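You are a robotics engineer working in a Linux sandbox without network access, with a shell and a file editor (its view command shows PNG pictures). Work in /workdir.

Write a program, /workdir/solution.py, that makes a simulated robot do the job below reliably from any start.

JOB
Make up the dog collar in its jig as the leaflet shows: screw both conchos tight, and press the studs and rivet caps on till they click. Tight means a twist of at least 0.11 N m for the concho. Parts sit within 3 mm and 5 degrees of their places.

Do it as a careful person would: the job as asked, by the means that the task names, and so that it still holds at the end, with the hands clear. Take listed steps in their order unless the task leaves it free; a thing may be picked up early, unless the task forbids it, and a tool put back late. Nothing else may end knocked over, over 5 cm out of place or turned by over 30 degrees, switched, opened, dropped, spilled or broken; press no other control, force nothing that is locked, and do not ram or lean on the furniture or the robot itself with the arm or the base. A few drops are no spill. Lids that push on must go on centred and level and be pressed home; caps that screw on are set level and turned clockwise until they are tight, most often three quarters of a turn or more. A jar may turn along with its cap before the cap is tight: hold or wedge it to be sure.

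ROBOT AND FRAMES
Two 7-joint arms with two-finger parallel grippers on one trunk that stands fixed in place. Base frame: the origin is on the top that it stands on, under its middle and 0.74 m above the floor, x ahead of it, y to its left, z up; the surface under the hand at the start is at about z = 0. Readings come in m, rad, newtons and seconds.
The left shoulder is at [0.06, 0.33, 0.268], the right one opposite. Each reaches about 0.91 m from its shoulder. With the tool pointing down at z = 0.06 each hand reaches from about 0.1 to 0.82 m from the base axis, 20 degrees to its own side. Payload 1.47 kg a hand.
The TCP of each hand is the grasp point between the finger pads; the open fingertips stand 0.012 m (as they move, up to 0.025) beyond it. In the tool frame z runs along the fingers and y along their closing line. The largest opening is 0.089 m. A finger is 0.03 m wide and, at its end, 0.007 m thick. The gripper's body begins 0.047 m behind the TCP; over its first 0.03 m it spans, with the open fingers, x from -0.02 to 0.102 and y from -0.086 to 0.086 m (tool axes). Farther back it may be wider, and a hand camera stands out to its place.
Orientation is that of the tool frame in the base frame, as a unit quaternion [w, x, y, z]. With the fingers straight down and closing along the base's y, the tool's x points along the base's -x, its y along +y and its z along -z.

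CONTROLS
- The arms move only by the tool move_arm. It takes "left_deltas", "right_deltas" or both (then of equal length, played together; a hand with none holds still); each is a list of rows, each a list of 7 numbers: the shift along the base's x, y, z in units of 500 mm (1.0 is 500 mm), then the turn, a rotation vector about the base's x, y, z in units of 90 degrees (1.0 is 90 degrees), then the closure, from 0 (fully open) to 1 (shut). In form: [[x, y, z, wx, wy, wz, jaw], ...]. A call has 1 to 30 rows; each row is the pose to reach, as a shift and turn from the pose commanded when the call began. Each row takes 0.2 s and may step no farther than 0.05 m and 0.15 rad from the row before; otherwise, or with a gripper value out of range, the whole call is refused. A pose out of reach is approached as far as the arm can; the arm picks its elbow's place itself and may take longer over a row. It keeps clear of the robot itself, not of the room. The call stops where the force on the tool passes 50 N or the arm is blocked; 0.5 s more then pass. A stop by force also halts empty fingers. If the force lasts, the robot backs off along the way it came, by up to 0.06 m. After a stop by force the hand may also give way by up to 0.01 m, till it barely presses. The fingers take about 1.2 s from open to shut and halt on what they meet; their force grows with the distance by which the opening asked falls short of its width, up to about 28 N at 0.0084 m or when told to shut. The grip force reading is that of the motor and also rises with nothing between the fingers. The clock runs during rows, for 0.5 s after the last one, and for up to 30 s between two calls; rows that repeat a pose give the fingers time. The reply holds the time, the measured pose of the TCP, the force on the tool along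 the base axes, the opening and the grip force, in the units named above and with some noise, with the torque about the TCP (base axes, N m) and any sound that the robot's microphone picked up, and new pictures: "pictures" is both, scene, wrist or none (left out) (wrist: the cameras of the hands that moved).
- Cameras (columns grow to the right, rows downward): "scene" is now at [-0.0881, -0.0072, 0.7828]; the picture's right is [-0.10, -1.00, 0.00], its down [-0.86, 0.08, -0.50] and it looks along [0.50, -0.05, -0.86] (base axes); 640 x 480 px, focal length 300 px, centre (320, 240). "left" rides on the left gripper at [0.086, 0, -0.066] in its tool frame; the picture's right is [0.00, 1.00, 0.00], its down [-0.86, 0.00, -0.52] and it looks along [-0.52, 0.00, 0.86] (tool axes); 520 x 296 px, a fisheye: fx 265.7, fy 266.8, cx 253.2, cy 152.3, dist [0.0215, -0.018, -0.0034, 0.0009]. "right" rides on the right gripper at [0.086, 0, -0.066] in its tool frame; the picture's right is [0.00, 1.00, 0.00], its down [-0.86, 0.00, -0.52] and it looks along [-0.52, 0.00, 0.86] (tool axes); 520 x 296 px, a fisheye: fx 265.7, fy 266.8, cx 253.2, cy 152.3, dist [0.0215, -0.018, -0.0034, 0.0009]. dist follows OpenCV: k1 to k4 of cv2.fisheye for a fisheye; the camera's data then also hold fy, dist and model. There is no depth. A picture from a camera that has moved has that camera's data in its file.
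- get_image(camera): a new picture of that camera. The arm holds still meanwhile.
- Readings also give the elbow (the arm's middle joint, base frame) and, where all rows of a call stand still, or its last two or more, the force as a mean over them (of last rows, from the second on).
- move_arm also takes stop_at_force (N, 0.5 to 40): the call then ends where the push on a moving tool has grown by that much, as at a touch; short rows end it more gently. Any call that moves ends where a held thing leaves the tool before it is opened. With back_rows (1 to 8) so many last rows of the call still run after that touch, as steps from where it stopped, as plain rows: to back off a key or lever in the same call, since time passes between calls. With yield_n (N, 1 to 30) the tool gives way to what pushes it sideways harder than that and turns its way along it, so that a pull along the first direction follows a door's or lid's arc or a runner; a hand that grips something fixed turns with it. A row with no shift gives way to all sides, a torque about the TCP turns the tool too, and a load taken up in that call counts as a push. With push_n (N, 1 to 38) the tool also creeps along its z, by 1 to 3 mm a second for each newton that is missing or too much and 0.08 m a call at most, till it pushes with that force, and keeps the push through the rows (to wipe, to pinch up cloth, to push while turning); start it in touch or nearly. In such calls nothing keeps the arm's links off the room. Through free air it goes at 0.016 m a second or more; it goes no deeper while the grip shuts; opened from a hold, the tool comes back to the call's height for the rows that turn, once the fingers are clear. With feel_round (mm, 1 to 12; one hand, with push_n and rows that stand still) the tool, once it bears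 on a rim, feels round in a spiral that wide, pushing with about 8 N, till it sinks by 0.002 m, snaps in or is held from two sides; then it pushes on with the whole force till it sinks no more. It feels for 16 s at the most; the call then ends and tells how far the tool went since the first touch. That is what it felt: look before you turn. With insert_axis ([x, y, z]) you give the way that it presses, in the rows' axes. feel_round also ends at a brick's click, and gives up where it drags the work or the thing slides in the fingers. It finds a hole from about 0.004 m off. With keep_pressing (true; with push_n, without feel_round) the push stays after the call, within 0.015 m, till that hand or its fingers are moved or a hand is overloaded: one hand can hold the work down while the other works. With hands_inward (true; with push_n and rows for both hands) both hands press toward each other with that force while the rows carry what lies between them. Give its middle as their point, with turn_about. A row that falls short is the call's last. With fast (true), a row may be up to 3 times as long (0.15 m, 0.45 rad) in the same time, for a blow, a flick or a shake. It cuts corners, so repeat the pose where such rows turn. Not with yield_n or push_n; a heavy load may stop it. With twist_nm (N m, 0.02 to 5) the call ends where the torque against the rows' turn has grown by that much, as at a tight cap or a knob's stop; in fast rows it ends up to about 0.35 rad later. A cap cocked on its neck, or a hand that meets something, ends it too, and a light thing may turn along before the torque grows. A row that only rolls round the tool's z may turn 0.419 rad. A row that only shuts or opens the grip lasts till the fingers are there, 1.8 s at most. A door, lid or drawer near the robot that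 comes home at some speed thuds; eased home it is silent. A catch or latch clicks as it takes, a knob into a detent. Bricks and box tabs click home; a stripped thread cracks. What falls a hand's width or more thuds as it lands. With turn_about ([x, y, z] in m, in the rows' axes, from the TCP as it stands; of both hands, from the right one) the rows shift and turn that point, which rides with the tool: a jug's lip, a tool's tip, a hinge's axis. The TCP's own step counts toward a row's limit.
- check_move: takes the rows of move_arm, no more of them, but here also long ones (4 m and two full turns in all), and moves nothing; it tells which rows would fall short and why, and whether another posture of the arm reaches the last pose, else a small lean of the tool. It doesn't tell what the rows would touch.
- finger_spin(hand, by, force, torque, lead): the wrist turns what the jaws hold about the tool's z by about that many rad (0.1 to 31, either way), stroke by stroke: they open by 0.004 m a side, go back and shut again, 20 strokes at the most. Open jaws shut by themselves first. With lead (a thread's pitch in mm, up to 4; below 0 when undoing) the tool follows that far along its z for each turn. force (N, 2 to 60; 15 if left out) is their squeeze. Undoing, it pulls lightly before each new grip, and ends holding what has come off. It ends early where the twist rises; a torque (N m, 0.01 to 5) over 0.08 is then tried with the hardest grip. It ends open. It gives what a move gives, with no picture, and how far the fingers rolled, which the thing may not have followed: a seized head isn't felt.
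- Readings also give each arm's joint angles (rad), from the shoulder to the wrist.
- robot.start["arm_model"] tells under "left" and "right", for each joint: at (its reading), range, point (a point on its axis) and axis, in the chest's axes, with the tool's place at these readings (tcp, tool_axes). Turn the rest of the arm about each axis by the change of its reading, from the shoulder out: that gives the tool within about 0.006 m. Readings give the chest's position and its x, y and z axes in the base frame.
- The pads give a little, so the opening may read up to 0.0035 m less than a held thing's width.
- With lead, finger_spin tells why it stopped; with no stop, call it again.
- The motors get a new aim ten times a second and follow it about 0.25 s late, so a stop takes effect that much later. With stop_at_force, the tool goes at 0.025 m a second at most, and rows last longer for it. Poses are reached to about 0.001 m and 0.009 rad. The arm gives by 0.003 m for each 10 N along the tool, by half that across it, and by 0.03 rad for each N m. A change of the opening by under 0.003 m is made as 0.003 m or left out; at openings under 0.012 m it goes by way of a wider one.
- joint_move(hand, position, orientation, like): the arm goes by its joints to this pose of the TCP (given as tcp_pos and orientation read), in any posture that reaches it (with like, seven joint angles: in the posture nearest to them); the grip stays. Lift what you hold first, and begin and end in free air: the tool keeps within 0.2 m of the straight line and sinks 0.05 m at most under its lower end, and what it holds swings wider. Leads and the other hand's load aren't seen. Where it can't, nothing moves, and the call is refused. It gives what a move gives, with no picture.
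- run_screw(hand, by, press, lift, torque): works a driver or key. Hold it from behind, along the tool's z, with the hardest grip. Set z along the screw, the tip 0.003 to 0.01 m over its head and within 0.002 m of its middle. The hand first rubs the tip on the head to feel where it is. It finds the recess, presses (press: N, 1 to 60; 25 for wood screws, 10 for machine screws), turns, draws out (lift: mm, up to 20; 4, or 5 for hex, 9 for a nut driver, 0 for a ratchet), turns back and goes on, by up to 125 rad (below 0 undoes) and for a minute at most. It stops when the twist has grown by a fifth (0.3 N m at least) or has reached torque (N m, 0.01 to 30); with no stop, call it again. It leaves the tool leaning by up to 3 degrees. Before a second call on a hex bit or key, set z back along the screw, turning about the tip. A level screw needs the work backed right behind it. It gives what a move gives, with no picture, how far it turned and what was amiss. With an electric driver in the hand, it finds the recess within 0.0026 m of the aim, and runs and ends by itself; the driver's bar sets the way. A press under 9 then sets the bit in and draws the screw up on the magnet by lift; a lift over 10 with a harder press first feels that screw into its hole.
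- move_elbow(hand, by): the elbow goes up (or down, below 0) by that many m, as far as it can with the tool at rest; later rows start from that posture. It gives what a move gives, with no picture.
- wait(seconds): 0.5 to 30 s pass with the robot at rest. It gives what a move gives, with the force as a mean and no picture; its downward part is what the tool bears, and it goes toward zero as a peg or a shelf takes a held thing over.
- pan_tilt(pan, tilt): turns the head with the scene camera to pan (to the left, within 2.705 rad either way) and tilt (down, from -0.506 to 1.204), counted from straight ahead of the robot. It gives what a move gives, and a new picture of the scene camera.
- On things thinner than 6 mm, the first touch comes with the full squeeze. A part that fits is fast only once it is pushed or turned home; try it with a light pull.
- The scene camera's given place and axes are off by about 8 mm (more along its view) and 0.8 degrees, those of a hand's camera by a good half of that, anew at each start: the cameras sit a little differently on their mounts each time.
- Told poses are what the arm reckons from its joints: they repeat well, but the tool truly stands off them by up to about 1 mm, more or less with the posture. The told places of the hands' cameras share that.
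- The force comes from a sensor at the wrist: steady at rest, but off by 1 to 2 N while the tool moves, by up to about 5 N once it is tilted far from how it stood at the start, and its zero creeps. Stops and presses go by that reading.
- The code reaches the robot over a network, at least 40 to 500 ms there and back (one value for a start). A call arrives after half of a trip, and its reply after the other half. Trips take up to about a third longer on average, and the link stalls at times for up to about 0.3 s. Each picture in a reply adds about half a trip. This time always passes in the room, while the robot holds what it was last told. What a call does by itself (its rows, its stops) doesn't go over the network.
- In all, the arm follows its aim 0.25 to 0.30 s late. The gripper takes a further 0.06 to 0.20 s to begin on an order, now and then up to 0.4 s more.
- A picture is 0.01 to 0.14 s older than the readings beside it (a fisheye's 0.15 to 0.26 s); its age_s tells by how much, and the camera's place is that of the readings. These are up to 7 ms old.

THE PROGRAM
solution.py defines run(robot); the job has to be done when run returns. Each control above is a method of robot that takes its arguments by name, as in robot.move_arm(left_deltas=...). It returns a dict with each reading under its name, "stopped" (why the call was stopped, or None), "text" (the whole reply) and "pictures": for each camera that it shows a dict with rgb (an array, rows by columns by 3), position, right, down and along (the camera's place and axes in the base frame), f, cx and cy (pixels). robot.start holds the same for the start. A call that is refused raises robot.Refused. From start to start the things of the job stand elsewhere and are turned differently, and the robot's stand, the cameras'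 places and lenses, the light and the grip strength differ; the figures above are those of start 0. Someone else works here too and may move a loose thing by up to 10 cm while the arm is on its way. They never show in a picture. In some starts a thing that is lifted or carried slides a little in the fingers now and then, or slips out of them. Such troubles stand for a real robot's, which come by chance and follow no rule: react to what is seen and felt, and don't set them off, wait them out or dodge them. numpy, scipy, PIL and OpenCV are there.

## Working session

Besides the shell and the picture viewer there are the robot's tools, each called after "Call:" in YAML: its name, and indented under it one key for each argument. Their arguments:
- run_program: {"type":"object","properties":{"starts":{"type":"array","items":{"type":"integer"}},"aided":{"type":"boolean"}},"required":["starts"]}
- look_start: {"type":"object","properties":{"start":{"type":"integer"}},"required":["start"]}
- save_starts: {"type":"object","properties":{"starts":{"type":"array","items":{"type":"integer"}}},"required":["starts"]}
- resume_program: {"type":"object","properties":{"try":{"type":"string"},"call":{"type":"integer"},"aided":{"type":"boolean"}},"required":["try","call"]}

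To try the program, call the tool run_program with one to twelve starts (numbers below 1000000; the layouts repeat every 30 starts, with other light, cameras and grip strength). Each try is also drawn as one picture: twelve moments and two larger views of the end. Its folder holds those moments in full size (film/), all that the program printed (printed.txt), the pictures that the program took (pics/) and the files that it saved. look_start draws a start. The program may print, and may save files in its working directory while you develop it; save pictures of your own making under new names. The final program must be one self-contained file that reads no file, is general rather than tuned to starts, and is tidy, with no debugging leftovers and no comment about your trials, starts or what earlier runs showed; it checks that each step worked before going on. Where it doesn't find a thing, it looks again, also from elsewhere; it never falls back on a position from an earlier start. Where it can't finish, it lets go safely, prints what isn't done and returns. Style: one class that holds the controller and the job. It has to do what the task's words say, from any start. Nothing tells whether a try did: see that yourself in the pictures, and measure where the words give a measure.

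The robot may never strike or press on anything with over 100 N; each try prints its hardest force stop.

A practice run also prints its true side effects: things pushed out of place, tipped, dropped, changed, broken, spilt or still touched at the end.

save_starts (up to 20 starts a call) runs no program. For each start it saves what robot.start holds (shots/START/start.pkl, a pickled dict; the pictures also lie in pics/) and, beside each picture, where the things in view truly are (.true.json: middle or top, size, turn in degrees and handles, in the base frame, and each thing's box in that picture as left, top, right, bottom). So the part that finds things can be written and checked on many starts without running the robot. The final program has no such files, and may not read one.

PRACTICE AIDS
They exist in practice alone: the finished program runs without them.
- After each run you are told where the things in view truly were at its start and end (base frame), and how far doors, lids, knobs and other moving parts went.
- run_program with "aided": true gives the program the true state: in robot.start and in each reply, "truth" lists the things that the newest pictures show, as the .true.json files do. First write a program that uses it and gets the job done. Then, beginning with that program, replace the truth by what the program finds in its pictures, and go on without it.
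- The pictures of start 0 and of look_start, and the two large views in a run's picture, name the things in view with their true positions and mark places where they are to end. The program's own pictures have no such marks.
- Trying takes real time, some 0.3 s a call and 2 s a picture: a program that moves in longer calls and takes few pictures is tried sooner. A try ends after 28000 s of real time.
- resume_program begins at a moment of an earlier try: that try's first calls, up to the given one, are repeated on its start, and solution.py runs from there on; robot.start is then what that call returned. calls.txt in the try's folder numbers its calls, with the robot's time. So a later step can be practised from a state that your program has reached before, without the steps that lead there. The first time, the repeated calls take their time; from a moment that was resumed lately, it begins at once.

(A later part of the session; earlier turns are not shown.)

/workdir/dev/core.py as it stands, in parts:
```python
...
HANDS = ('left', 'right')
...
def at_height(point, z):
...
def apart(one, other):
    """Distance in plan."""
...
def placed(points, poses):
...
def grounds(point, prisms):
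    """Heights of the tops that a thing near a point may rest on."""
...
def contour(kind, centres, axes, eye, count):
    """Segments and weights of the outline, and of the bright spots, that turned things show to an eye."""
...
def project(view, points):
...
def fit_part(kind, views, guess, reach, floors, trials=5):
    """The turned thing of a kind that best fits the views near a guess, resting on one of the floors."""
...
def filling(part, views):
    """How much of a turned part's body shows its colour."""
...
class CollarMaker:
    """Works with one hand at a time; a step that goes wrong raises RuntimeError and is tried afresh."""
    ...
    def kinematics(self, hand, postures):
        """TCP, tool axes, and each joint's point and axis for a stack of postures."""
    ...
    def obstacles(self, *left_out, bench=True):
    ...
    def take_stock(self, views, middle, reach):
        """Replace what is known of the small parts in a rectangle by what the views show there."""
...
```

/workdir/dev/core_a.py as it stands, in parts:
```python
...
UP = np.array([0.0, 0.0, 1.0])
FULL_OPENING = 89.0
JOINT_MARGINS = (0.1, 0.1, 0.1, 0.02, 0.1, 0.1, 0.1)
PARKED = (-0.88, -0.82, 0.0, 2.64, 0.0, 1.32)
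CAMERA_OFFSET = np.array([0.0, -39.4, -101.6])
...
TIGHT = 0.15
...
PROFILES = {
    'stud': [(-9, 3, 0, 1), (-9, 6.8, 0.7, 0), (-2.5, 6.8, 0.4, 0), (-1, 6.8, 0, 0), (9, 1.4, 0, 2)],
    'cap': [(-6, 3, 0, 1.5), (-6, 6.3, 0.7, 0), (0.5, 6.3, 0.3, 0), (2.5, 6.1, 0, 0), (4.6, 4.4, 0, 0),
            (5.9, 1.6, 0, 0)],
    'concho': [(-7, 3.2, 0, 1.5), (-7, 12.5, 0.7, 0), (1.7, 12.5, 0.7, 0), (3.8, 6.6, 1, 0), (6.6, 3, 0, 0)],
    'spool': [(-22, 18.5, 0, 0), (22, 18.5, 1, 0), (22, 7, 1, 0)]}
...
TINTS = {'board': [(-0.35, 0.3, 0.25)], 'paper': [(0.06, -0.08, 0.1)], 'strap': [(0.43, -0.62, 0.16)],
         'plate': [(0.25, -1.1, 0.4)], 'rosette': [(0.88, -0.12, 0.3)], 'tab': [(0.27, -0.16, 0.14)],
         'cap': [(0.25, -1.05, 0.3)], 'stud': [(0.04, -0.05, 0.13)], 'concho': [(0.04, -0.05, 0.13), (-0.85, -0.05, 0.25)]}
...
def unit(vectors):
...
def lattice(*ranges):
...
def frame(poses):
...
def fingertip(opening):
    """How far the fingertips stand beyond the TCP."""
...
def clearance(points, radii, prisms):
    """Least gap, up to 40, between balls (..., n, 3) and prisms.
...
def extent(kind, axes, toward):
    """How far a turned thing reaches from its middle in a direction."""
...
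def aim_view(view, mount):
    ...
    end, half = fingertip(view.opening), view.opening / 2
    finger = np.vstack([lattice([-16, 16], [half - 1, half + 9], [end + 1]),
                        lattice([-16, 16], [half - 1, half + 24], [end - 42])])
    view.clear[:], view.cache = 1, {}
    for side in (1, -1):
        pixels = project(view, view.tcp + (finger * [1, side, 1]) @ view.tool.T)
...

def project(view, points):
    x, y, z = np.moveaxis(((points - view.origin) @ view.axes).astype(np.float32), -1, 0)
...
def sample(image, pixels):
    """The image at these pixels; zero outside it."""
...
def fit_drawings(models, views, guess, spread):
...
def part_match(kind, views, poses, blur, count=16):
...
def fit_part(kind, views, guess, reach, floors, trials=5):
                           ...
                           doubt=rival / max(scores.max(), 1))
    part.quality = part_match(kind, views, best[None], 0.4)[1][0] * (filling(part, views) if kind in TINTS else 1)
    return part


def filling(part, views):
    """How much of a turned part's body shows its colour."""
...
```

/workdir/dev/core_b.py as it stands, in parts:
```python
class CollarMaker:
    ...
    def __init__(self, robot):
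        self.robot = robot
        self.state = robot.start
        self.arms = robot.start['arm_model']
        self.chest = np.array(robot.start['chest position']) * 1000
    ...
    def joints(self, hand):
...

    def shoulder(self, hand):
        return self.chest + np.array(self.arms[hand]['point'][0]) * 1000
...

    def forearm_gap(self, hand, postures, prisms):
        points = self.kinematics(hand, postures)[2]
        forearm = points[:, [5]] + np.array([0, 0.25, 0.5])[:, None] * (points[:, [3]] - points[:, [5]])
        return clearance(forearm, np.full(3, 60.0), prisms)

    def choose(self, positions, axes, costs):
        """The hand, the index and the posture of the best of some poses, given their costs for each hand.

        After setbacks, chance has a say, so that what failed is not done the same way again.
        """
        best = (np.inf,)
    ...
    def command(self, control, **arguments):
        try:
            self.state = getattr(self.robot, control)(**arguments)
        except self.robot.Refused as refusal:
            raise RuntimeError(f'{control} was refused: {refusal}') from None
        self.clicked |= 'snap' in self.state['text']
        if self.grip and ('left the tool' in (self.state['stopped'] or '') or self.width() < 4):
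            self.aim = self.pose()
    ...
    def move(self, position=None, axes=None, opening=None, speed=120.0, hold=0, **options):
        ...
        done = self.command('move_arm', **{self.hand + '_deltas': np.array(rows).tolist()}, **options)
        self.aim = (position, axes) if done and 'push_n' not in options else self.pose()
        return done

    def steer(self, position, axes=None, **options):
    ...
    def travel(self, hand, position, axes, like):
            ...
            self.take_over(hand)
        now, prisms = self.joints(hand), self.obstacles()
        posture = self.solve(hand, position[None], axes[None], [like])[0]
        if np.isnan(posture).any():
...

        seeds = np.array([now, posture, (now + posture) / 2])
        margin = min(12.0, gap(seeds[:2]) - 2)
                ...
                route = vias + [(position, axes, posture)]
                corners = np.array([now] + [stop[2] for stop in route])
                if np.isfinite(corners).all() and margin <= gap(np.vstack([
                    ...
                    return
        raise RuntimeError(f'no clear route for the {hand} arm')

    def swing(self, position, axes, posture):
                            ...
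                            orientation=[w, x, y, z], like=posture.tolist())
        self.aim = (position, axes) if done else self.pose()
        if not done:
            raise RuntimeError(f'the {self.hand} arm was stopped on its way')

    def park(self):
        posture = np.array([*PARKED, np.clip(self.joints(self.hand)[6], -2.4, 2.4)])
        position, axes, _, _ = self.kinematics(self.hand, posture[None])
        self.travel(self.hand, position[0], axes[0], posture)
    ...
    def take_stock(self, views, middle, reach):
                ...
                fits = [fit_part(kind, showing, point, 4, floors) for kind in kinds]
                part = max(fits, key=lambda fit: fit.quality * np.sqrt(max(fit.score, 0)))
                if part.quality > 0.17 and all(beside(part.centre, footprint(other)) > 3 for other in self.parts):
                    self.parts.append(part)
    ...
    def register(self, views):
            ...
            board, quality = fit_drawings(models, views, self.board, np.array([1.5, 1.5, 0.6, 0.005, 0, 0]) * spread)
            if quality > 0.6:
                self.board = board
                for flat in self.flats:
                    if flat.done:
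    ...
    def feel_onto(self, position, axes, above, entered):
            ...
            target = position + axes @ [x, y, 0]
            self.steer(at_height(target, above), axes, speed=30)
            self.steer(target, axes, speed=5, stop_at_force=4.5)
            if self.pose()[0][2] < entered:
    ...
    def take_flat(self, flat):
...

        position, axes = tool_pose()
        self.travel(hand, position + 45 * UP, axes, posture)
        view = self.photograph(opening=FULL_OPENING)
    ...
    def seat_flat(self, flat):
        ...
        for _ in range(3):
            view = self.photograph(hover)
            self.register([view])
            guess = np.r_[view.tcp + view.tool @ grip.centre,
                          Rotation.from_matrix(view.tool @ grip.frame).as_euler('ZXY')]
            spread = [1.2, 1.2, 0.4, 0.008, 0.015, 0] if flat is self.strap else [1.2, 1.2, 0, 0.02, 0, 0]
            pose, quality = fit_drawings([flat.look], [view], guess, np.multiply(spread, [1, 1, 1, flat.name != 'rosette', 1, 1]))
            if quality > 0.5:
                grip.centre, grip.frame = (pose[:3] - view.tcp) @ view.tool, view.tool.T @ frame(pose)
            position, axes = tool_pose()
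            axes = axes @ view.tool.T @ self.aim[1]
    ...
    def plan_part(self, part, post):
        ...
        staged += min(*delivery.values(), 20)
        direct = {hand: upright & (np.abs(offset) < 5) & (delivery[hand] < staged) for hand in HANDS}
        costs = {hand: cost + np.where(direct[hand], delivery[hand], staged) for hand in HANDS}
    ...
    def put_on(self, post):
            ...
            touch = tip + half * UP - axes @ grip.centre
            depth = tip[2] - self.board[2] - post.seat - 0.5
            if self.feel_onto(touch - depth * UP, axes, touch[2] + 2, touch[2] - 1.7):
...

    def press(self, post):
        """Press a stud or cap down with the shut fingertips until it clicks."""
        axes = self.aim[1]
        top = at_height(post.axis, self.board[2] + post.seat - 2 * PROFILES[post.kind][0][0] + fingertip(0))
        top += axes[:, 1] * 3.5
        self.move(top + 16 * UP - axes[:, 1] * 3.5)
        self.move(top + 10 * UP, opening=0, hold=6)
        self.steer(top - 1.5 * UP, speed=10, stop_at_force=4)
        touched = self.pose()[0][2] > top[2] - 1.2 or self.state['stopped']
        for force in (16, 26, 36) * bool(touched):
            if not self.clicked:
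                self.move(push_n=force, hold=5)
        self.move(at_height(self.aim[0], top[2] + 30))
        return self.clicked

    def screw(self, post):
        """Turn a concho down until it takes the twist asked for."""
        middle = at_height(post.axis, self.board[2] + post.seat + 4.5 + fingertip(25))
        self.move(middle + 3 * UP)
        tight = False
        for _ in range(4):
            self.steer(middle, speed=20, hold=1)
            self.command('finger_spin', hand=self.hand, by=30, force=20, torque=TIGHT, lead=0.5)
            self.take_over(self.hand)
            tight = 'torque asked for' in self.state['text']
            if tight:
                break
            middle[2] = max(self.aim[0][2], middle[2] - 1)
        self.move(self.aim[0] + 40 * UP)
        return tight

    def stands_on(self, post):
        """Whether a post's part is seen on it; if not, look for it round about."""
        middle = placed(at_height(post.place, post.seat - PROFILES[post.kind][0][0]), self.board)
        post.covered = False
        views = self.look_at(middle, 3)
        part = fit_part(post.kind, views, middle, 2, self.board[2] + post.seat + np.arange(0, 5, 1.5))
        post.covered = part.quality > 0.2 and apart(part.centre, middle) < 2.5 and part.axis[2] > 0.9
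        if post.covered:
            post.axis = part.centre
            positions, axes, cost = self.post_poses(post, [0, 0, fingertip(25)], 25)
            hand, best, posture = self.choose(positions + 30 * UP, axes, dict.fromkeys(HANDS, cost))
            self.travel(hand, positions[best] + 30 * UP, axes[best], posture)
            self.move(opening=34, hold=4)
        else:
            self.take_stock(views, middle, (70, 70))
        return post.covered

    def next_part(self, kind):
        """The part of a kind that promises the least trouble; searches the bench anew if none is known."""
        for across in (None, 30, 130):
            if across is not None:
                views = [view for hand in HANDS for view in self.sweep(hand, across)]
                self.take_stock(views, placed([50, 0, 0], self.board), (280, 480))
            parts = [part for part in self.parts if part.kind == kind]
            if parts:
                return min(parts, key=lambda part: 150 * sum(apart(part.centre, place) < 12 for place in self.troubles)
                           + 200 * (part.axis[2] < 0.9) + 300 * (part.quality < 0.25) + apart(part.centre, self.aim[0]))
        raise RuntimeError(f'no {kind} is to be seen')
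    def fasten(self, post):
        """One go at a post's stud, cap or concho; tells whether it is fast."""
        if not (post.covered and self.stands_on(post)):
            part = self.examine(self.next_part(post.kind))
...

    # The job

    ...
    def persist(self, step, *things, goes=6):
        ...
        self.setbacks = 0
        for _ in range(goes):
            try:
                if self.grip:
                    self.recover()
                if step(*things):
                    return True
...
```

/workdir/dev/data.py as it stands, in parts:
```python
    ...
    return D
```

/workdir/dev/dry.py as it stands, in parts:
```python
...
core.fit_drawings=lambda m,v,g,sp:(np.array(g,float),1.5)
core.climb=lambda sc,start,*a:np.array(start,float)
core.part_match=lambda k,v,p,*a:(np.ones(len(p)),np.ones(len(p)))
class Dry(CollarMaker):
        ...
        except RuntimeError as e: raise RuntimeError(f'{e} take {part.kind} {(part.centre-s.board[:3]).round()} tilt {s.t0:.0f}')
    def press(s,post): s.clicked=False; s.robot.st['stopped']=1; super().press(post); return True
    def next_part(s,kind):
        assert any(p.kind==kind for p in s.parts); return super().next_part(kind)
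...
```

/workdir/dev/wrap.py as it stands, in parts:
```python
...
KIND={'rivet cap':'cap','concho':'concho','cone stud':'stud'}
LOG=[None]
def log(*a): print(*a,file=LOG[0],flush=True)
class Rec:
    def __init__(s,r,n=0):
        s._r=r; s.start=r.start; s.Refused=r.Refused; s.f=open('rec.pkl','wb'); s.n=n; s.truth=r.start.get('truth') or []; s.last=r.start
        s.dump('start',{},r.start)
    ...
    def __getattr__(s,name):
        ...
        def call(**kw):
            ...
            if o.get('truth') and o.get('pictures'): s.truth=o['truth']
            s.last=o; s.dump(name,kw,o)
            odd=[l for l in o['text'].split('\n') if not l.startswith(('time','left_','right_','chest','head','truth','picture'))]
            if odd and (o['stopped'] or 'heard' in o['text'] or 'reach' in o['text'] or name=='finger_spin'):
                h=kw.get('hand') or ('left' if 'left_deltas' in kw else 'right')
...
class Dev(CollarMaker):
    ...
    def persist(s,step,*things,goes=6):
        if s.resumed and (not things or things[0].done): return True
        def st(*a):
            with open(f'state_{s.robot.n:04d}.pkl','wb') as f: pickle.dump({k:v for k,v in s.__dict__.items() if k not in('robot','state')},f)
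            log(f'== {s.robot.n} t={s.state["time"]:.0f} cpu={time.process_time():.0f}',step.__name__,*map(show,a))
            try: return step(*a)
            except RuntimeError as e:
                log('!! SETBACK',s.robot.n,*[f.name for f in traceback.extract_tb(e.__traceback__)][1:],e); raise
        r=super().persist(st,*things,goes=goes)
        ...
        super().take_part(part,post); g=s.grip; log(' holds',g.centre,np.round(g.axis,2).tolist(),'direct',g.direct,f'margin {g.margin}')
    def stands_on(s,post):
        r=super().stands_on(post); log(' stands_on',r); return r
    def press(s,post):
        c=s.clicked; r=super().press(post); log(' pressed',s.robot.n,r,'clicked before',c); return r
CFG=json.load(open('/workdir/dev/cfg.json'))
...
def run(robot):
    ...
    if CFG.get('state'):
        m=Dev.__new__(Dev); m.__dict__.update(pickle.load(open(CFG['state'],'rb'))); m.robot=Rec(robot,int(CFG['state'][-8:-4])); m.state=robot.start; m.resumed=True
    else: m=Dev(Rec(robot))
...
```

View /tmp/m.png

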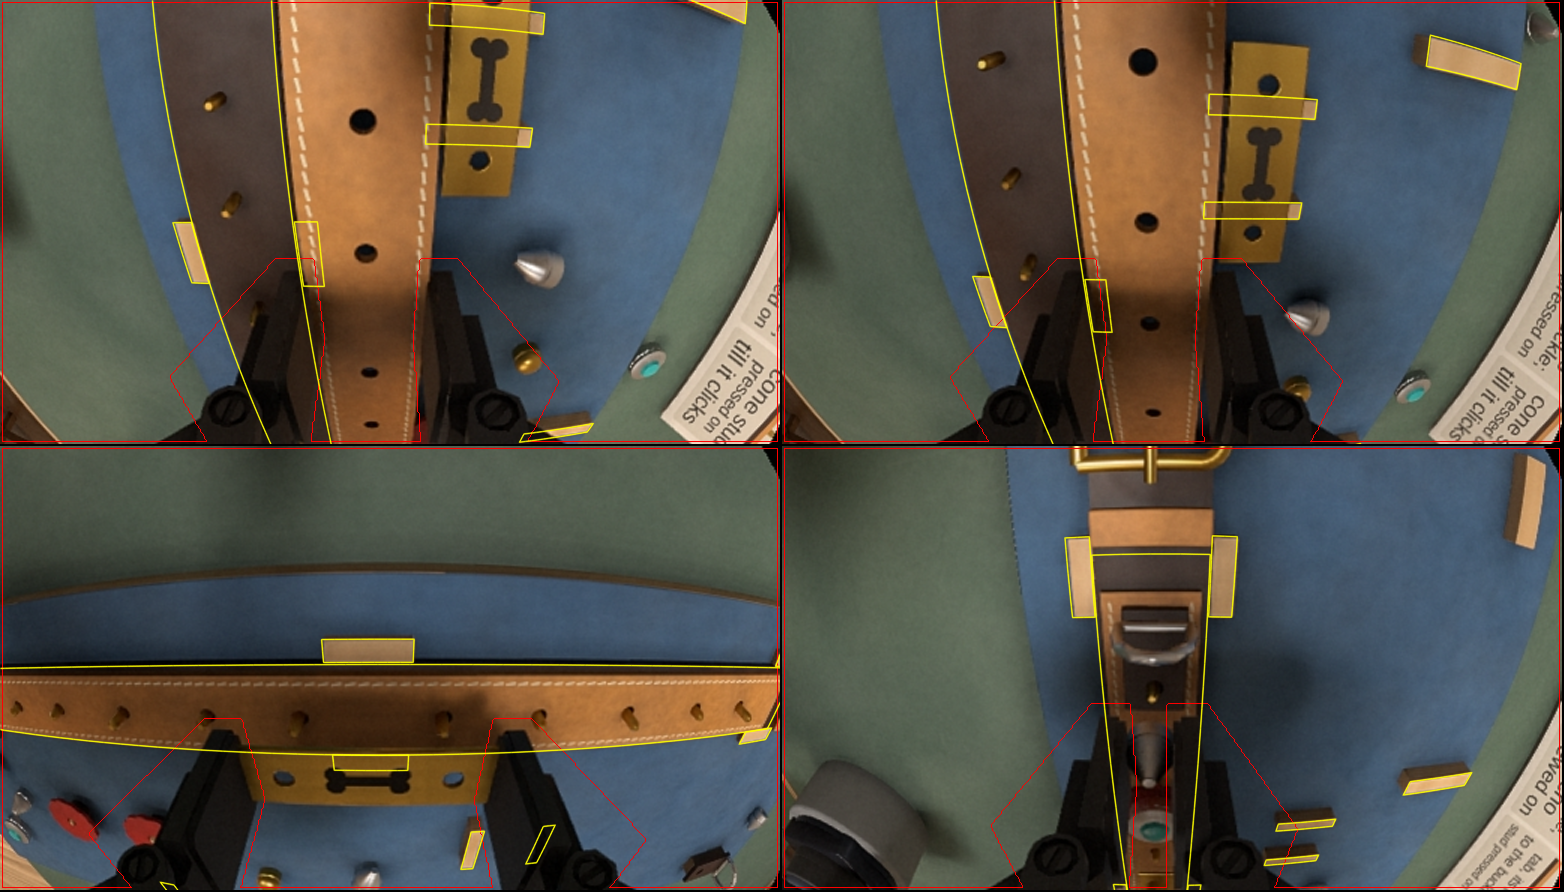

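```bash
cd /workdir && cat > /tmp/q.py <<'EOF'
from rr import *
from core import *
from scipy.optimize import nnls
np.set_printoptions(precision=3)
Aq=[];bq=[];A=[];b=[];J=[]
for run in ('014_start9','014_start18'):
    R=load(run); m=CollarMaker(SimpleNamespace(start=R[0][2]))
    for n in sorted(R):
        name,kw,o=R[n]
        if 'push_n' in kw and 'push_n' not in R[n-1][1]:
            h=hand_of(kw); p=R[n-1][2]
            q=np.array(p[h+'_joint angles']); tcp,tool,P,ax=m.kinematics(h,q[None]); Jv=np.cross(ax[0],(tcp[0]-P[0])/1000)
            F=np.array(o[h+'_wrist_force'])-p[h+'_wrist_force']; d=(np.array(o[h+'_tcp_pos'])-p[h+'_tcp_pos'])*1000
            tau=Jv@F; M=(Jv*tau[:,None]).T*1000
            A.append(M[:2]); b.append(d[:2]); J.append((Jv,F,d,h,tcp[0]))
A=np.vstack(A);b=np.concatenate(b)
x,_=nnls(A,b); print(len(J),'compliance',x*1000,'res',np.std(A@x-b),np.std(b))
for k in ([1/1500,1/1500,1e-3,1e-3,1e-3,1/800,1/800],[1e-3]*7):
    k=np.array(k); s=(A@k)@b/((A@k)@(A@k)); print(s,np.std(A@k*s-b))
for Jv,F,d,h,t in J[::4]:
    C=Jv.T@np.diag(x)@Jv*1000; C2=Jv.T@np.diag([1/1500,1/1500,1e-3,1e-3,1e-3,1/800,1/800])@Jv*1000
    print(h,t.round(),F,d,'pred',C@F,'Cz',C[:,2],C2[:,2])
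EOF
dev/py /tmp/q.py; dev/py -c "
from rr import *
R=load('014_start9'); print([l for l in R[314][2]['text'].split('\n') if 'stopped' in l])
R=load('014_start18'); print([l for l in R[372][2]['text'].split('\n') if 'reach' in l])"; grep -o 'heard.*' runs/014*/log.txt | sort | uniq -c
```

```text
34 compliance [      1.045       1.65        0.          0.106       0.          5.428 4239071.694] res 0.3557001811945245 1.4659928199336074
0.9856288524103824 0.39063171906523636
0.8446146889858659 0.3941903728867555
right [212.  30.  59.] [-3.3 -5.7 16.3] [ 0.6  0.7 -0.9] pred [0.669 1.086 3.   ] Cz [0.12  0.22  0.285] [0.101 0.214 0.209]
right [212. 173.  68.] [-1.8 -3.1 13.2] [ 0.8  2.6 -0.5] pred [0.494 2.36  5.598] Cz [0.088 0.279 0.502] [0.074 0.246 0.323]
right [213. 173.  67.] [-0.6 -3.6 14.6] [ 1.3  2.5 -1. ] pred [0.93  2.597 6.261] Cz [0.086 0.28  0.501] [0.075 0.245 0.323]
left [206. -50.  63.] [-1.6  4.8 16.2] [ 1.2 -2.3 -1.1] pred [ 0.853 -1.791  3.817] Cz [ 0.098 -0.236  0.315] [ 0.089 -0.223  0.224]
right [213. -20.  59.] [-3.3 -4.3 14.5] [ 0.3  1.  -1.5] pred [0.512 0.973 2.177] Cz [0.115 0.207 0.238] [0.106 0.204 0.185]
right [213.  92.  63.] [-0.6 -2.  13.1] [ 1.   1.8 -1.3] pred [0.957 2.47  4.374] Cz [0.093 0.255 0.377] [0.085 0.233 0.256]
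right [213.  94.  64.] [ 0.1 -3.1 12.2] [ 1.2  2.  -0.9] pred [0.99  1.826 3.842] Cz [0.093 0.255 0.379] [0.084 0.233 0.257]
right [207.  92.  63.] [-1.  -4.1 16. ] [ 1.1  2.5 -0.8] pred [1.111 2.258 4.805] Cz [0.098 0.251 0.371] [0.084 0.232 0.253]
left [ 207. -174.   63.] [-1.   2.9 16.3] [ 0.7 -3.  -0.9] pred [ 0.965 -3.396  7.246] Cz [ 0.084 -0.284  0.5  ] [ 0.072 -0.248  0.321]
["stopped in row 6 (right hand): the force on the tool changed by as much as was asked; the commanded pose now lies on the row's line, as far along as the tool got"]
['right hand out of reach, approached as far as the arm can: row 3 (row 3: the arm would meet the other arm; short by 0.009 m and 0.0 rad)']
      4 runs/014_start18/log.txt:heard: snap
      6 runs/014_start9/log.txt:heard: snap
```

```bash
cd /workdir && cat > /tmp/q.py <<'EOF'
from rr import *
from dv2 import draw,mont
from core import *
from wrap import show
import re
ims=[]
for run in ('014_start9','014_start18'):
    R=with_pics(run); L=open(f'/workdir/runs/{run}/log.txt').read().split('\n')
    for i,l in enumerate(L):
        if 'stands_on ' in l and not l.startswith('!!') and ('False' in l or i%5==0):
            n=int(L[i-1].split()[1]); k=int(L[i-1].split()[-1]); m=state(run,n); post=m.posts[k-1]
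            vs=[view(R,j,m) for j in range(n+1,n+12) if R[j][2].get('pictures')][:3]
            middle=placed(at_height(post.place,post.seat+9),m.board)
            p=fit_part('stud',vs,middle,2,m.board[2]+post.seat+np.arange(0,5,1.5))
            print(run,n,k,l,middle,show(p),f'fill {filling(p,vs):.2f}')
            if 'False' in l:
              for v in vs:
                (seg,w),_=contour('stud',p.centre[None],p.axis[None],v.origin,16); c=project(v,middle)
                im=draw(v,seg[0],w[0],scale=4); x,y=int(c.real*4),int(c.imag*4); ims.append(im[max(y-110,0):y+110,max(x-110,0):x+110])
mont(ims,'/tmp/m.png',6,1)
EOF
dev/py /tmp/q.py
```

```text
014_start9 767 7  stands_on False [210.2 -50.2  29.5] <stud [209.9 -49.7  29.8] tilt 2 az 57 q 0.18 d 0.45> fill 0.33
014_start18 550 2  stands_on False [209.9  90.3  29.1] <stud [209.7  92.8  30.5] tilt 1 az 70 q 0.19 d 0.44> fill 0.36
014_start18 685 4  stands_on False [210.9  16.9  29.6] <stud [210.7  17.3  29.9] tilt 0 az 74 q 0.19 d 0.62> fill 0.32
014_start18 1106 9  stands_on False [ 210.4 -173.8   29.3] <stud [ 210.9 -174.3   30.2] tilt 1 az -86 q 0.16 d 0.62> fill 0.29
014_start18 1882 10  stands_on False [ 209.6 -205.9   29.6] <stud [ 209.6 -206.4   29. ] tilt 1 az -77 q 0.19 d 0.41> fill 0.28
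```

View /tmp/m.png

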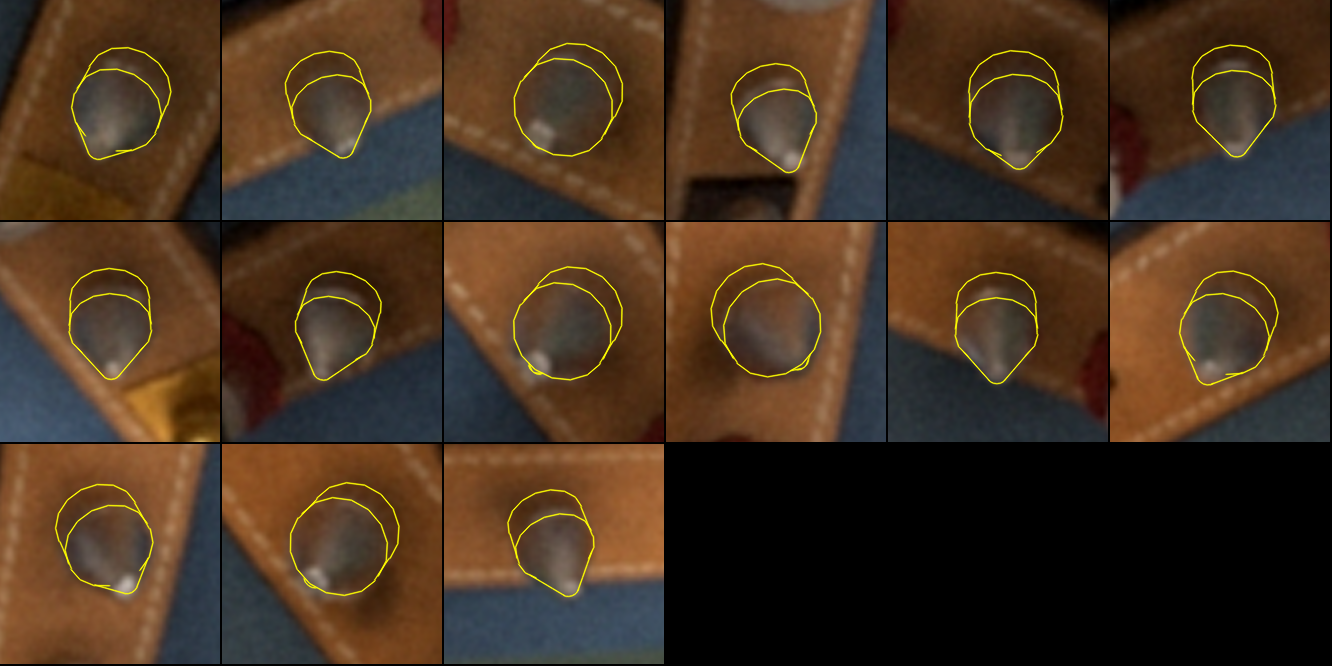

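```bash
cd /workdir && cat > /tmp/q.py <<'EOF'
from rr import *
from dv2 import draw,mont
from core import *
from wrap import show
ims=[]
run='014_start18'; R=with_pics(run); m=state(run,230)
vs=[view(R,j,m) for j in (232,234,236)]
c=np.array([332,-317,19.])
print(grounds(c,m.obstacles(*m.parts)))
for g in (c,c+[3,3,0],c+[-4,2,0],c+[5,-4,0],c+[0,6,0]):
    p=fit_part('concho',vs,g,4,grounds(c,m.obstacles(*m.parts))); print(show(p),p.score)
import core
o=core.fit_part
def fp(*a):
    p=o(*a); print(a[2],len(a[1]),show(p),round(p.score)); return p
core.fit_part=fp
m.take_stock(vs,np.array([331.9,-316.8,18.5]),(45,45))
p=[q for q in m.parts if apart(q.centre,c)<20][0]
for v in vs:
    (seg,w),_=contour('concho',p.centre[None],p.axis[None],v.origin,16); cc=project(v,c)
    x,y=int(cc.real*3),int(cc.imag*3)
    for s_ in (None,seg[0]): ims.append(draw(v,s_,w[0],scale=3)[max(y-110,0):y+110,max(x-110,0):x+110])
mont(ims,'/tmp/m.png',6,1)
EOF
dev/py /tmp/q.py
```

```text
[12.4]
<concho [ 331.5 -316.8   18.7] tilt 1 az 62 q 0.67 d 0.36> 111.77385974333286
<concho [ 331.5 -316.8   18.7] tilt 1 az 63 q 0.67 d 0.38> 111.90579720157382
<concho [ 331.5 -316.8   18.7] tilt 1 az 62 q 0.67 d 0.36> 111.77385974333286
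<concho [ 331.5 -316.8   18.7] tilt 1 az 64 q 0.67 d 0.36> 110.51391458265284
<concho [ 331.5 -316.8   18.7] tilt 1 az 63 q 0.67 d 0.32> 111.96850741504811
[ 333.4 -325.8   19. ] 3 <concho [ 331.3 -316.9   19.6] tilt 161 az -94 q 0.34 d 0.81> 30
[ 333.4 -325.8   19. ] 3 <stud [ 328.  -321.1   19. ] tilt 90 az -73 q 0.19 d 0.85> 10
```

View /tmp/m.png

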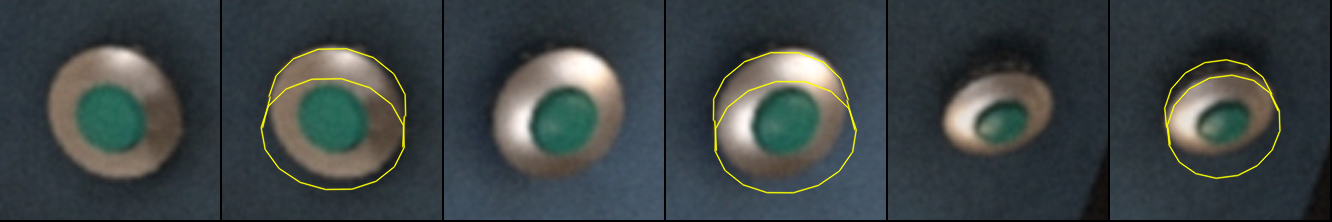

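```bash
cd /workdir && cat > /tmp/q.py <<'EOF'
from dv2 import *
C=pickle.load(open('cal2.pkl','rb')); out=[]
for run in RUNS:
    D=load(run)
    for h in HANDS:
        if (run,h) not in C: continue
        mount,board=C[run,h]; vs=[mv(v,mount) for v in D['views'] if v['cam']==h]
        pts=placed(lattice(np.arange(-30,110,8),np.arange(-300,300,8),[12]),board)
        st=placed(lattice([75,91],np.arange(-190,190,8),[25.5]),board)
        def col(vs,P,top=False):
            c=np.vstack([sample(v.rgb,project(v,P))[(sample(v.clear,project(v,P))>.9)&(np.linalg.norm(P-v.origin,axis=1)<300)] for v in vs])
            if top: c=c[c[:,0]>np.percentile(c[:,0],50)]
            return np.median(np.log((c[:,[0,2]]+2)/(c[:,[1]]+2)),0)
        S=np.vstack([np.array(t['centre'])*1000+lattice([-2,0,2],[-2,0,2],[2]) for t in D['parts'] if 'stud' in t['name']])
        out.append(np.r_[col(vs[:7],pts),col(vs[:7],st),col(vs,S,True)])
out=np.array(out); print(out.mean(0),out.std(0),np.ptp(out,axis=0)); print(np.corrcoef(out.T)[4:]); print((out[:,4:]-out[:,:2]).std(0),(out[:,4:]-out[:,2:4]).std(0),(out[:,4:]-out[:,2:4]/2-out[:,:2]/2).std(0))
EOF
dev/py /tmp/q.py
```

```text
[-0.26  0.21  0.42 -0.61  0.03 -0.03] [0.03 0.03 0.04 0.05 0.03 0.03] [0.13 0.14 0.13 0.2  0.1  0.14]
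[[ 0.84 -0.66  0.86 -0.73  1.   -0.76]
 [-0.49  0.75 -0.59  0.81 -0.76  1.  ]]
[0.02 0.02] [0.02 0.03] [0.01 0.02]
```

```bash
cd /workdir/dev && cat > /tmp/p.py <<'EOF'
from patch import *
A.rep("FULL_OPENING = 89.0\n","FULL_OPENING = 89.0\nJOINT_STIFFNESS = 1.15e6\n")
A.span("    view.clear[:], view.cache = 1, {}\n","def project(",'''    view.clear[:] = 0
    view.clear[1:-1, 1:-1] = 1
    for side in (1, -1):
        blank(view, view.tcp + (finger * [1, side, 1]) @ view.tool.T)
    return view


def blank(view, points):
    """Leave out of a view what lies behind a thing with these corners."""
    pixels = project(view, points)
    cv2.fillConvexPoly(view.clear, cv2.convexHull(np.c_[pixels.real, pixels.imag].round().astype(np.int32)), 0)
    view.cache = {}


''')
A.rep("lattice([-16, 16], [half - 1, half + 9], [end + 1]),\n                        lattice([-16, 16], [half - 1, half + 24], [end - 42])",
      "lattice([-16, 16], [half - 1.4, half + 9.4], [end + 1.4]),\n                        lattice([-16, 16], [half - 1.4, half + 24], [end - 42])")
A.rep('''    part.quality = part_match(kind, views, best[None], 0.4)[1][0] * (filling(part, views) if kind in TINTS else 1)
    return part
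''','''    part.quality = part_match(kind, views, best[None], 0.4)[1][0] * (filling(part, views) if kind in TINTS else 1)
    heights = floors + extent(kind, part.axis, -UP)
    part.centre = at_height(part.centre, heights[np.argmin(np.abs(heights - part.centre[2]))])
    return part
''')
B.rep('''        self.robot = robot
''','''        self.robot = robot
        self.faults = (RuntimeError, robot.Refused)
''')
B.rep('''    def shoulder(self, hand):''','''    def force(self):
        return np.array(self.state[self.hand + '_wrist_force'])

    def give(self):
        """How far the TCP yields to each newton, as a matrix."""
        tcp, _, points, hinges = self.kinematics(self.hand, self.joints(self.hand)[None])
        levers = np.cross(hinges[0], tcp - points[0])
        return levers.T @ levers / JOINT_STIFFNESS

    def shoulder(self, hand):''')
B.span("    def forearm_gap(","    def choose(",'''    def forearm_gap(self, hand, postures, prisms):
        """Room between the forearm and the prisms, the head's column or the other arm's shoulder."""
        tcp, _, points, _ = self.kinematics(hand, postures)
        forearm = np.linspace(points[:, 5], (points[:, 3] + points[:, 5]) / 2, 5, axis=1)
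        links = np.concatenate([forearm, (0.7 * points[:, 5] + 0.3 * tcp)[:, None]], 1)
        shoulder = self.shoulder(HANDS[hand == HANDS[0]])
        own = np.minimum(apart(links, self.chest) - 120, np.linalg.norm(links - shoulder, axis=-1) - 185)
        return np.minimum(clearance(forearm, np.full(5, 60.0), prisms), own.min(1))

''')
B.rep('''        try:
            self.state = getattr(self.robot, control)(**arguments)
        except self.robot.Refused as refusal:
            raise RuntimeError(f'{control} was refused: {refusal}') from None
''','''        self.state = getattr(self.robot, control)(**arguments)
''')
B.rep('''        self.aim = (position, axes) if done and 'push_n' not in options else self.pose()
        return done
''','''        self.aim = (position, axes) if done else self.pose()
        if 'push_n' in options:
            self.aim = at_height(position, (self.pose()[0] - self.give() @ self.force())[2]), axes
        elif 'as much as was asked' in self.state['text']:
            self.aim = start + unit(shift) * (unit(shift) @ (self.pose()[0] - start)), axes
        return done
''')
B.rep("        now, prisms = self.joints(hand), self.obstacles()\n","        prisms, refusals = self.obstacles(), 0\n")
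B.rep("seeds = np.array([now, posture, (now + posture) / 2])","seeds = np.array([self.joints(hand), posture, (self.joints(hand) + posture) / 2])")
B.span("                corners = np.array([now]","        raise RuntimeError(f'no clear route",'''                corners = np.array([self.joints(hand)] + [stop[2] for stop in route])
                if refusals < 4 and np.isfinite(corners).all() and margin <= gap(np.vstack([
                        np.linspace(a, b, 8 + int(14 * np.abs(b - a).max())) for a, b in zip(corners, corners[1:])])):
                    try:
                        for stop in route:
                            self.swing(*stop)
                        return
                    except self.robot.Refused:
                        refusals += 1
''')
B.rep('''                part = max(fits, key=lambda fit: fit.quality * np.sqrt(max(fit.score, 0)))
''','''                fits += [fit_part(fit.kind, showing, fit.centre, 2, floors)
                         for fit in fits if fit.quality > 0.12 and apart(fit.centre, point) > 5.5]
                part = max(fits, key=lambda fit: fit.quality * np.sqrt(max(fit.score, 0)))
''')
B.rep('''            if quality > 0.6:
                self.board = board
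''','''            if quality > 0.5:
                self.board = board * [1, 1, 0, 1, 0, 0]
''')
B.rep('''            view = self.photograph(hover)
            self.register([view])
            guess =''','''            view = self.photograph(hover)
            guess =''')
B.span("            spread = [1.2, 1.2, 0.4, 0.008","            position, axes = tool_pose()\n            axes = axes @",'''            spread = {'strap': [1.2, 1.2, 0.4, 0.008, 0.015, 0], 'rosette': [1.2, 1.2, 0, 0, 0, 0]}
            pose, quality = fit_drawings([flat.look], [view], guess, spread.get(flat.name, [1.2, 1.2, 0, 0.02, 0, 0]))
            if quality > 0.5:
                grip.centre, grip.frame = (pose[:3] - view.tcp) @ view.tool, view.tool.T @ frame(pose)
            blank(view, placed(flat.look.rim[:, 0], pose))
            self.register([view])
''')
B.rep('''            self.steer(at_height(target, above), axes, speed=30)
''','''            if not self.steer(at_height(target, above), axes, speed=25, stop_at_force=6):
                raise RuntimeError('something is in the way over the post')
''')
B.rep("upright & (np.abs(offset) < 5) &","upright & (np.abs(offset) < 10) &")
B.rep("depth = tip[2] - self.board[2] - post.seat - 0.5","depth = tip[2] - post.seat - 0.5")
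B.span("    def press(self, post):","    def next_part(",'''    def press(self, post):
        """Press a stud or cap down with a shut fingertip until it clicks.

        The arm yields sideways under an upright load and would tilt the part, so each step allows for that.
        """
        top = at_height(post.axis, post.seat - 2 * PROFILES[post.kind][0][0] + fingertip(0))
        self.move(top + 16 * UP)
        top += 3.5 * self.aim[1][:, 1]
        self.move(top + 9 * UP, opening=0, hold=6)
        idle = self.force()
        post.covered = not self.steer(top - 3 * UP, speed=10, stop_at_force=4)
        if post.covered:
            self.move(self.aim[0] - self.give() @ (6 * UP) * [1, 1, 0], speed=5, hold=2, push_n=6)
            for push in (11, 16, 21, 26, 31, 36, 36):
                if not self.clicked:
                    self.move(self.aim[0] + self.give() @ (self.force() - idle - push * UP), speed=8, hold=2)
            self.move(self.aim[0] + self.give() @ (self.force() - idle) + UP, speed=30)
        self.move(at_height(self.aim[0], top[2] + 30))
        return self.clicked

    def screw(self, post):
        """Turn a concho down until it takes the twist asked for."""
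        middle = at_height(post.axis, post.seat + 4.5 + fingertip(25))
        self.move(middle + 3 * UP)
        self.steer(middle, speed=20, hold=1)
        self.move(opening=0)
        post.covered, tight = abs(self.width() - 25) < 3, False
        for _ in range(4 * post.covered):
            self.command('finger_spin', hand=self.hand, by=30, force=20, torque=TIGHT, lead=0.5)
            self.take_over(self.hand)
            tight = 'torque asked for' in self.state['text']
            if tight:
                break
            self.steer(at_height(middle, max(self.aim[0][2], middle[2] - 1)), speed=20, hold=1)
        self.move(opening=max(self.width(), 34), hold=2)
        self.move(self.aim[0] + 40 * UP)
        return tight

    def return_to(self, post):
        """Bring the open fingers back over a part that stands on its post."""
        self.register(self.look_at(placed(post.place, self.board), 2))
        post.axis = placed(post.place, self.board)
        positions, axes, cost = self.post_poses(post, [0, 0, fingertip(25)], 25)
        hand, best, posture = self.choose(positions + 30 * UP, axes, dict.fromkeys(HANDS, cost))
        self.travel(hand, positions[best] + 30 * UP, axes[best], posture)
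        self.move(opening=34, hold=4)

''')
B.span("        if not (post.covered and self.stands_on(post)):","    # The job",'''        if post.covered:
            self.return_to(post)
        else:
            part = self.next_part(post.kind)
            self.troubles.append(part.centre)
            self.take_part(self.examine(part), post)
            self.troubles.pop()
            if not self.grip.direct:
                self.set_down()
                return False
            self.clicked = False
            self.put_on(post)
        post.done = self.screw(post) if post.kind == 'concho' else self.press(post)
        if not post.covered:
            self.take_stock(self.look_at(post.axis, 3, height=110), post.axis, (90, 90))
        if not post.done:
            raise RuntimeError(f'the {post.name} is not fast')
        return True

''')
B.rep("        for _ in range(goes):\n            try:\n                if self.grip:","        for _ in range(goes):\n            if self.state['time'] > TIME_ALLOWED:\n                break\n            try:\n                if self.grip:")
A.rep("JOINT_STIFFNESS = 1.15e6\n","JOINT_STIFFNESS = 1.15e6\nTIME_ALLOWED = 6000\n")
B.s=B.s.replace("except RuntimeError as","except self.faults as")
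done()
s=open('wrap.py').read()
s=s.replace("        if s.resumed and (not things or things[0].done): return True\n","""        if s.resumed and (not things or things[0].done): return True
        if things and CFG.get('only') and things[0].name not in CFG['only']: return True
""")
s=s.replace("            try: return step(*a)\n            except RuntimeError as e:\n","""            if s.state['time']>CFG.get('time',2600) or BAD[0]>CFG.get('bad',10): log('!! DEV ABORT'); print('DEV ABORT'); raise SystemExit
            try: return step(*a)
            except s.faults as e:
                BAD[0]+=1
""").replace("LOG=[None]","LOG=[None]; BAD=[0]").replace("k not in('robot','state')","k not in('robot','state','faults')").replace("m.resumed=True","m.resumed=True; m.faults=(RuntimeError,robot.Refused)")
s=s.replace("""    def stands_on(s,post):
        r=super().stands_on(post); log(' stands_on',r); return r
""","")
s=s.replace("c=s.clicked; r=super().press(post); log(' pressed',s.robot.n,r,'clicked before',c); return r","""c=s.clicked; s.robot.forces=[]; r=super().press(post); log(' pressed',s.robot.n,r,'covered',post.covered,'early'*c,*[np.array(f) for f in s.robot.forces if f[2]>3]); return r""")
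s=s.replace("s.last=o; s.dump(name,kw,o)","s.last=o; s.dump(name,kw,o); s.forces.append(o[('left' if 'left_deltas' in kw else 'right')+'_wrist_force'])").replace("s.last=r.start","s.last=r.start; s.forces=[]")
s=s.replace("if odd and (o['stopped'] or 'heard' in o['text'] or","if odd and ((o['stopped'] and 'as much as' not in o['text']) or ('heard' in o['text'] and 'heard: snap' not in o['text']) or")
s=s.replace("odd=[l for l in o['text'].split('\\n') if not l.startswith(('time','left_','right_',","odd=[l for l in o['text'].split('\\n') if not l.startswith(('time','left_','right_','left joints','right joints',")
open('wrap.py','w').write(s)
s=open('dry.py').read()
s=s.replace("    def press(s,post): s.clicked=False; s.robot.st['stopped']=1; super().press(post); return True","    def press(s,post): s.clicked=False; super().press(post); post.covered=True; return True\n    def screw(s,post): s.between=25; r=super().screw(post); s.between=0; return r")
s=s.replace("core.climb=","core.blank=lambda *a:0\ncore.climb=")
open('dry.py','w').write(s)
EOF
./py /tmp/p.py; (timeout 570 ./py dry.py 0 1 2 3 6 7 19 20 > /tmp/d1.txt 2>&1 &  timeout 570 ./py dry.py 0 15 22 23 24 25 26 29 > /tmp/d2.txt 2>&1; wait); cat /tmp/d1.txt /tmp/d2.txt | cut -c1-200
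```

```text
== 1 The collar is made up.
  calls 505 pics 116 sim 822s cpu 63s lst90>22 rst90>22 rst92>24 lst90>22 lst90>42 lst90>22 lst90>21 []
== 2 The collar is made up.
  calls 548 pics 124 sim 904s cpu 71s lco33>20 rst90>89 rst90>22 rst90>22 lst90>22 rst118>40 rst90>22 rst90>90 rst90>22 []
== 3     fasten take_part stud on post 10 Setback: no clear route for the right arm take stud [ -56. -395.    7.] tilt 90.
    fasten set_down travel stud on post 10 Setback: no clear route for the right arm.
The collar is made up.
  calls 523 pics 119 sim 853s cpu 70s rst90>22 rst90>90 rst90>22 rst90>25 lst90>22 lst90>22 rst90>22 []
== 6     fasten take_part stud on post 9 Setback: no hand can get there take stud [   7. -346.    6.] tilt 119.
The collar is made up.
  calls 524 pics 123 sim 844s cpu 60s rst90>22 lst90>22 lst90>22 lst90>21 rst90>90 rst90>22 rst119>100 rst90>22 []
== 7 The collar is made up.
  calls 528 pics 120 sim 851s cpu 63s rca0>0[375.  95.] rst90>90 rst90>22 rst90>22 rst90>27 rst90>22 rst90>90 lst90>22 []
== 19 The collar is made up.
  calls 481 pics 112 sim 771s cpu 55s rst90>21 rst90>22 rst90>22 lst90>22 lst119>89 lst90>17 []
== 20 The collar is made up.
  calls 503 pics 116 sim 812s cpu 65s rst90>26 rst90>22 rst90>90 rst90>22 rst90>17 rst90>12 rst90>22 []
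== 15 The collar is made up.
  calls 507 pics 116 sim 826s cpu 65s lst90>22 rst90>90 rst90>22 lst90>22 rst90>22 rst90>22 rst90>22 []
== 22 The collar is made up.
  calls 510 pics 116 sim 837s cpu 63s rst90>22 rst90>90 rst90>22 rst90>22 rst90>22 rst90>17 rst90>22 []
== 23     fasten take_part stud on post 2 Setback: no hand can get there take stud [-12. 336.   7.] tilt 101.
    fasten take_part stud on post 2 Setback: no hand can get there take stud [-12. 336.   7.] tilt 101.
    fasten take_part stud on post 10 Setback: no hand can get there take stud [-12. 336.   7.] tilt 101.
    fasten take_part stud on post 10 Setback: no hand can get there take stud [-12. 336.   7.] tilt 101.
    fasten take_part stud on post 10 Setback: no hand can get there take stud [-12. 336.   7.] tilt 101.
    fasten take_part stud on post 10 Setback: no hand can get there take stud [-12. 336.   7.] tilt 101.
Not done: stud on post 10.
  calls 500 pics 125 sim 816s cpu 68s lst90>22 rst90>22 rst90>25 rst119>90 rst90>22 rst90>22 []
== 24 The collar is made up.
  calls 497 pics 116 sim 787s cpu 55s rst90>22 rst90>17 rst90>90 rst90>22 rst90>24 rst90>27 rst90>22 []
== 25 The collar is made up.
  calls 545 pics 124 sim 884s cpu 71s rst90>90 rst90>22 rst90>27 rst90>90 rst90>22 lst90>22 lst90>22 rst90>90 lst90>22 []
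== 26 The collar is made up.
  calls 521 pics 120 sim 860s cpu 74s lst90>22 rst90>27 rst90>17 rst90>17 rst90>92 rst90>22 rst90>32 rst90>22 []
== 29 The collar is made up.
  calls 609 pics 140 sim 976s cpu 81s rco32>22 rco164>115 rco90>22 rst90>22 rst90>22 rst90>90 rst90>22 rst118>91 rst90>22 rst90>90 rst90>22 rst119>89 rst90>22 []
```

```bash
cd /workdir/dev && ./py -c "
import pickle
L=pickle.load(open('layouts.pkl','rb'))
print({n:(round(L[n][0]['centre'][0]*1000-83),round(L[n][0]['centre'][1]*1000)) for n in sorted(L)})"; echo '{"only":["strap","stud on post 2","stud on post 9","stud on post 10"],"bad":4,"time":750}' > cfg.json
```

```text
{0: (280, -55), 1: (280, -55), 2: (280, -55), 3: (280, -55), 4: (330, -5), 5: (330, -5), 6: (330, -5), 7: (280, -105), 8: (330, -5), 9: (280, -5), 10: (330, -105), 11: (330, -105), 12: (330, -105), 13: (280, -105), 14: (330, -5), 15: (280, -55), 16: (330, -5), 17: (330, -5), 18: (280, -55), 19: (280, 45), 20: (280, -55), 21: (280, -105), 22: (280, -105), 23: (280, -55), 24: (330, -5), 25: (280, -55), 26: (280, -55), 27: (330, -5), 28: (330, -105), 29: (330, -5)}
```

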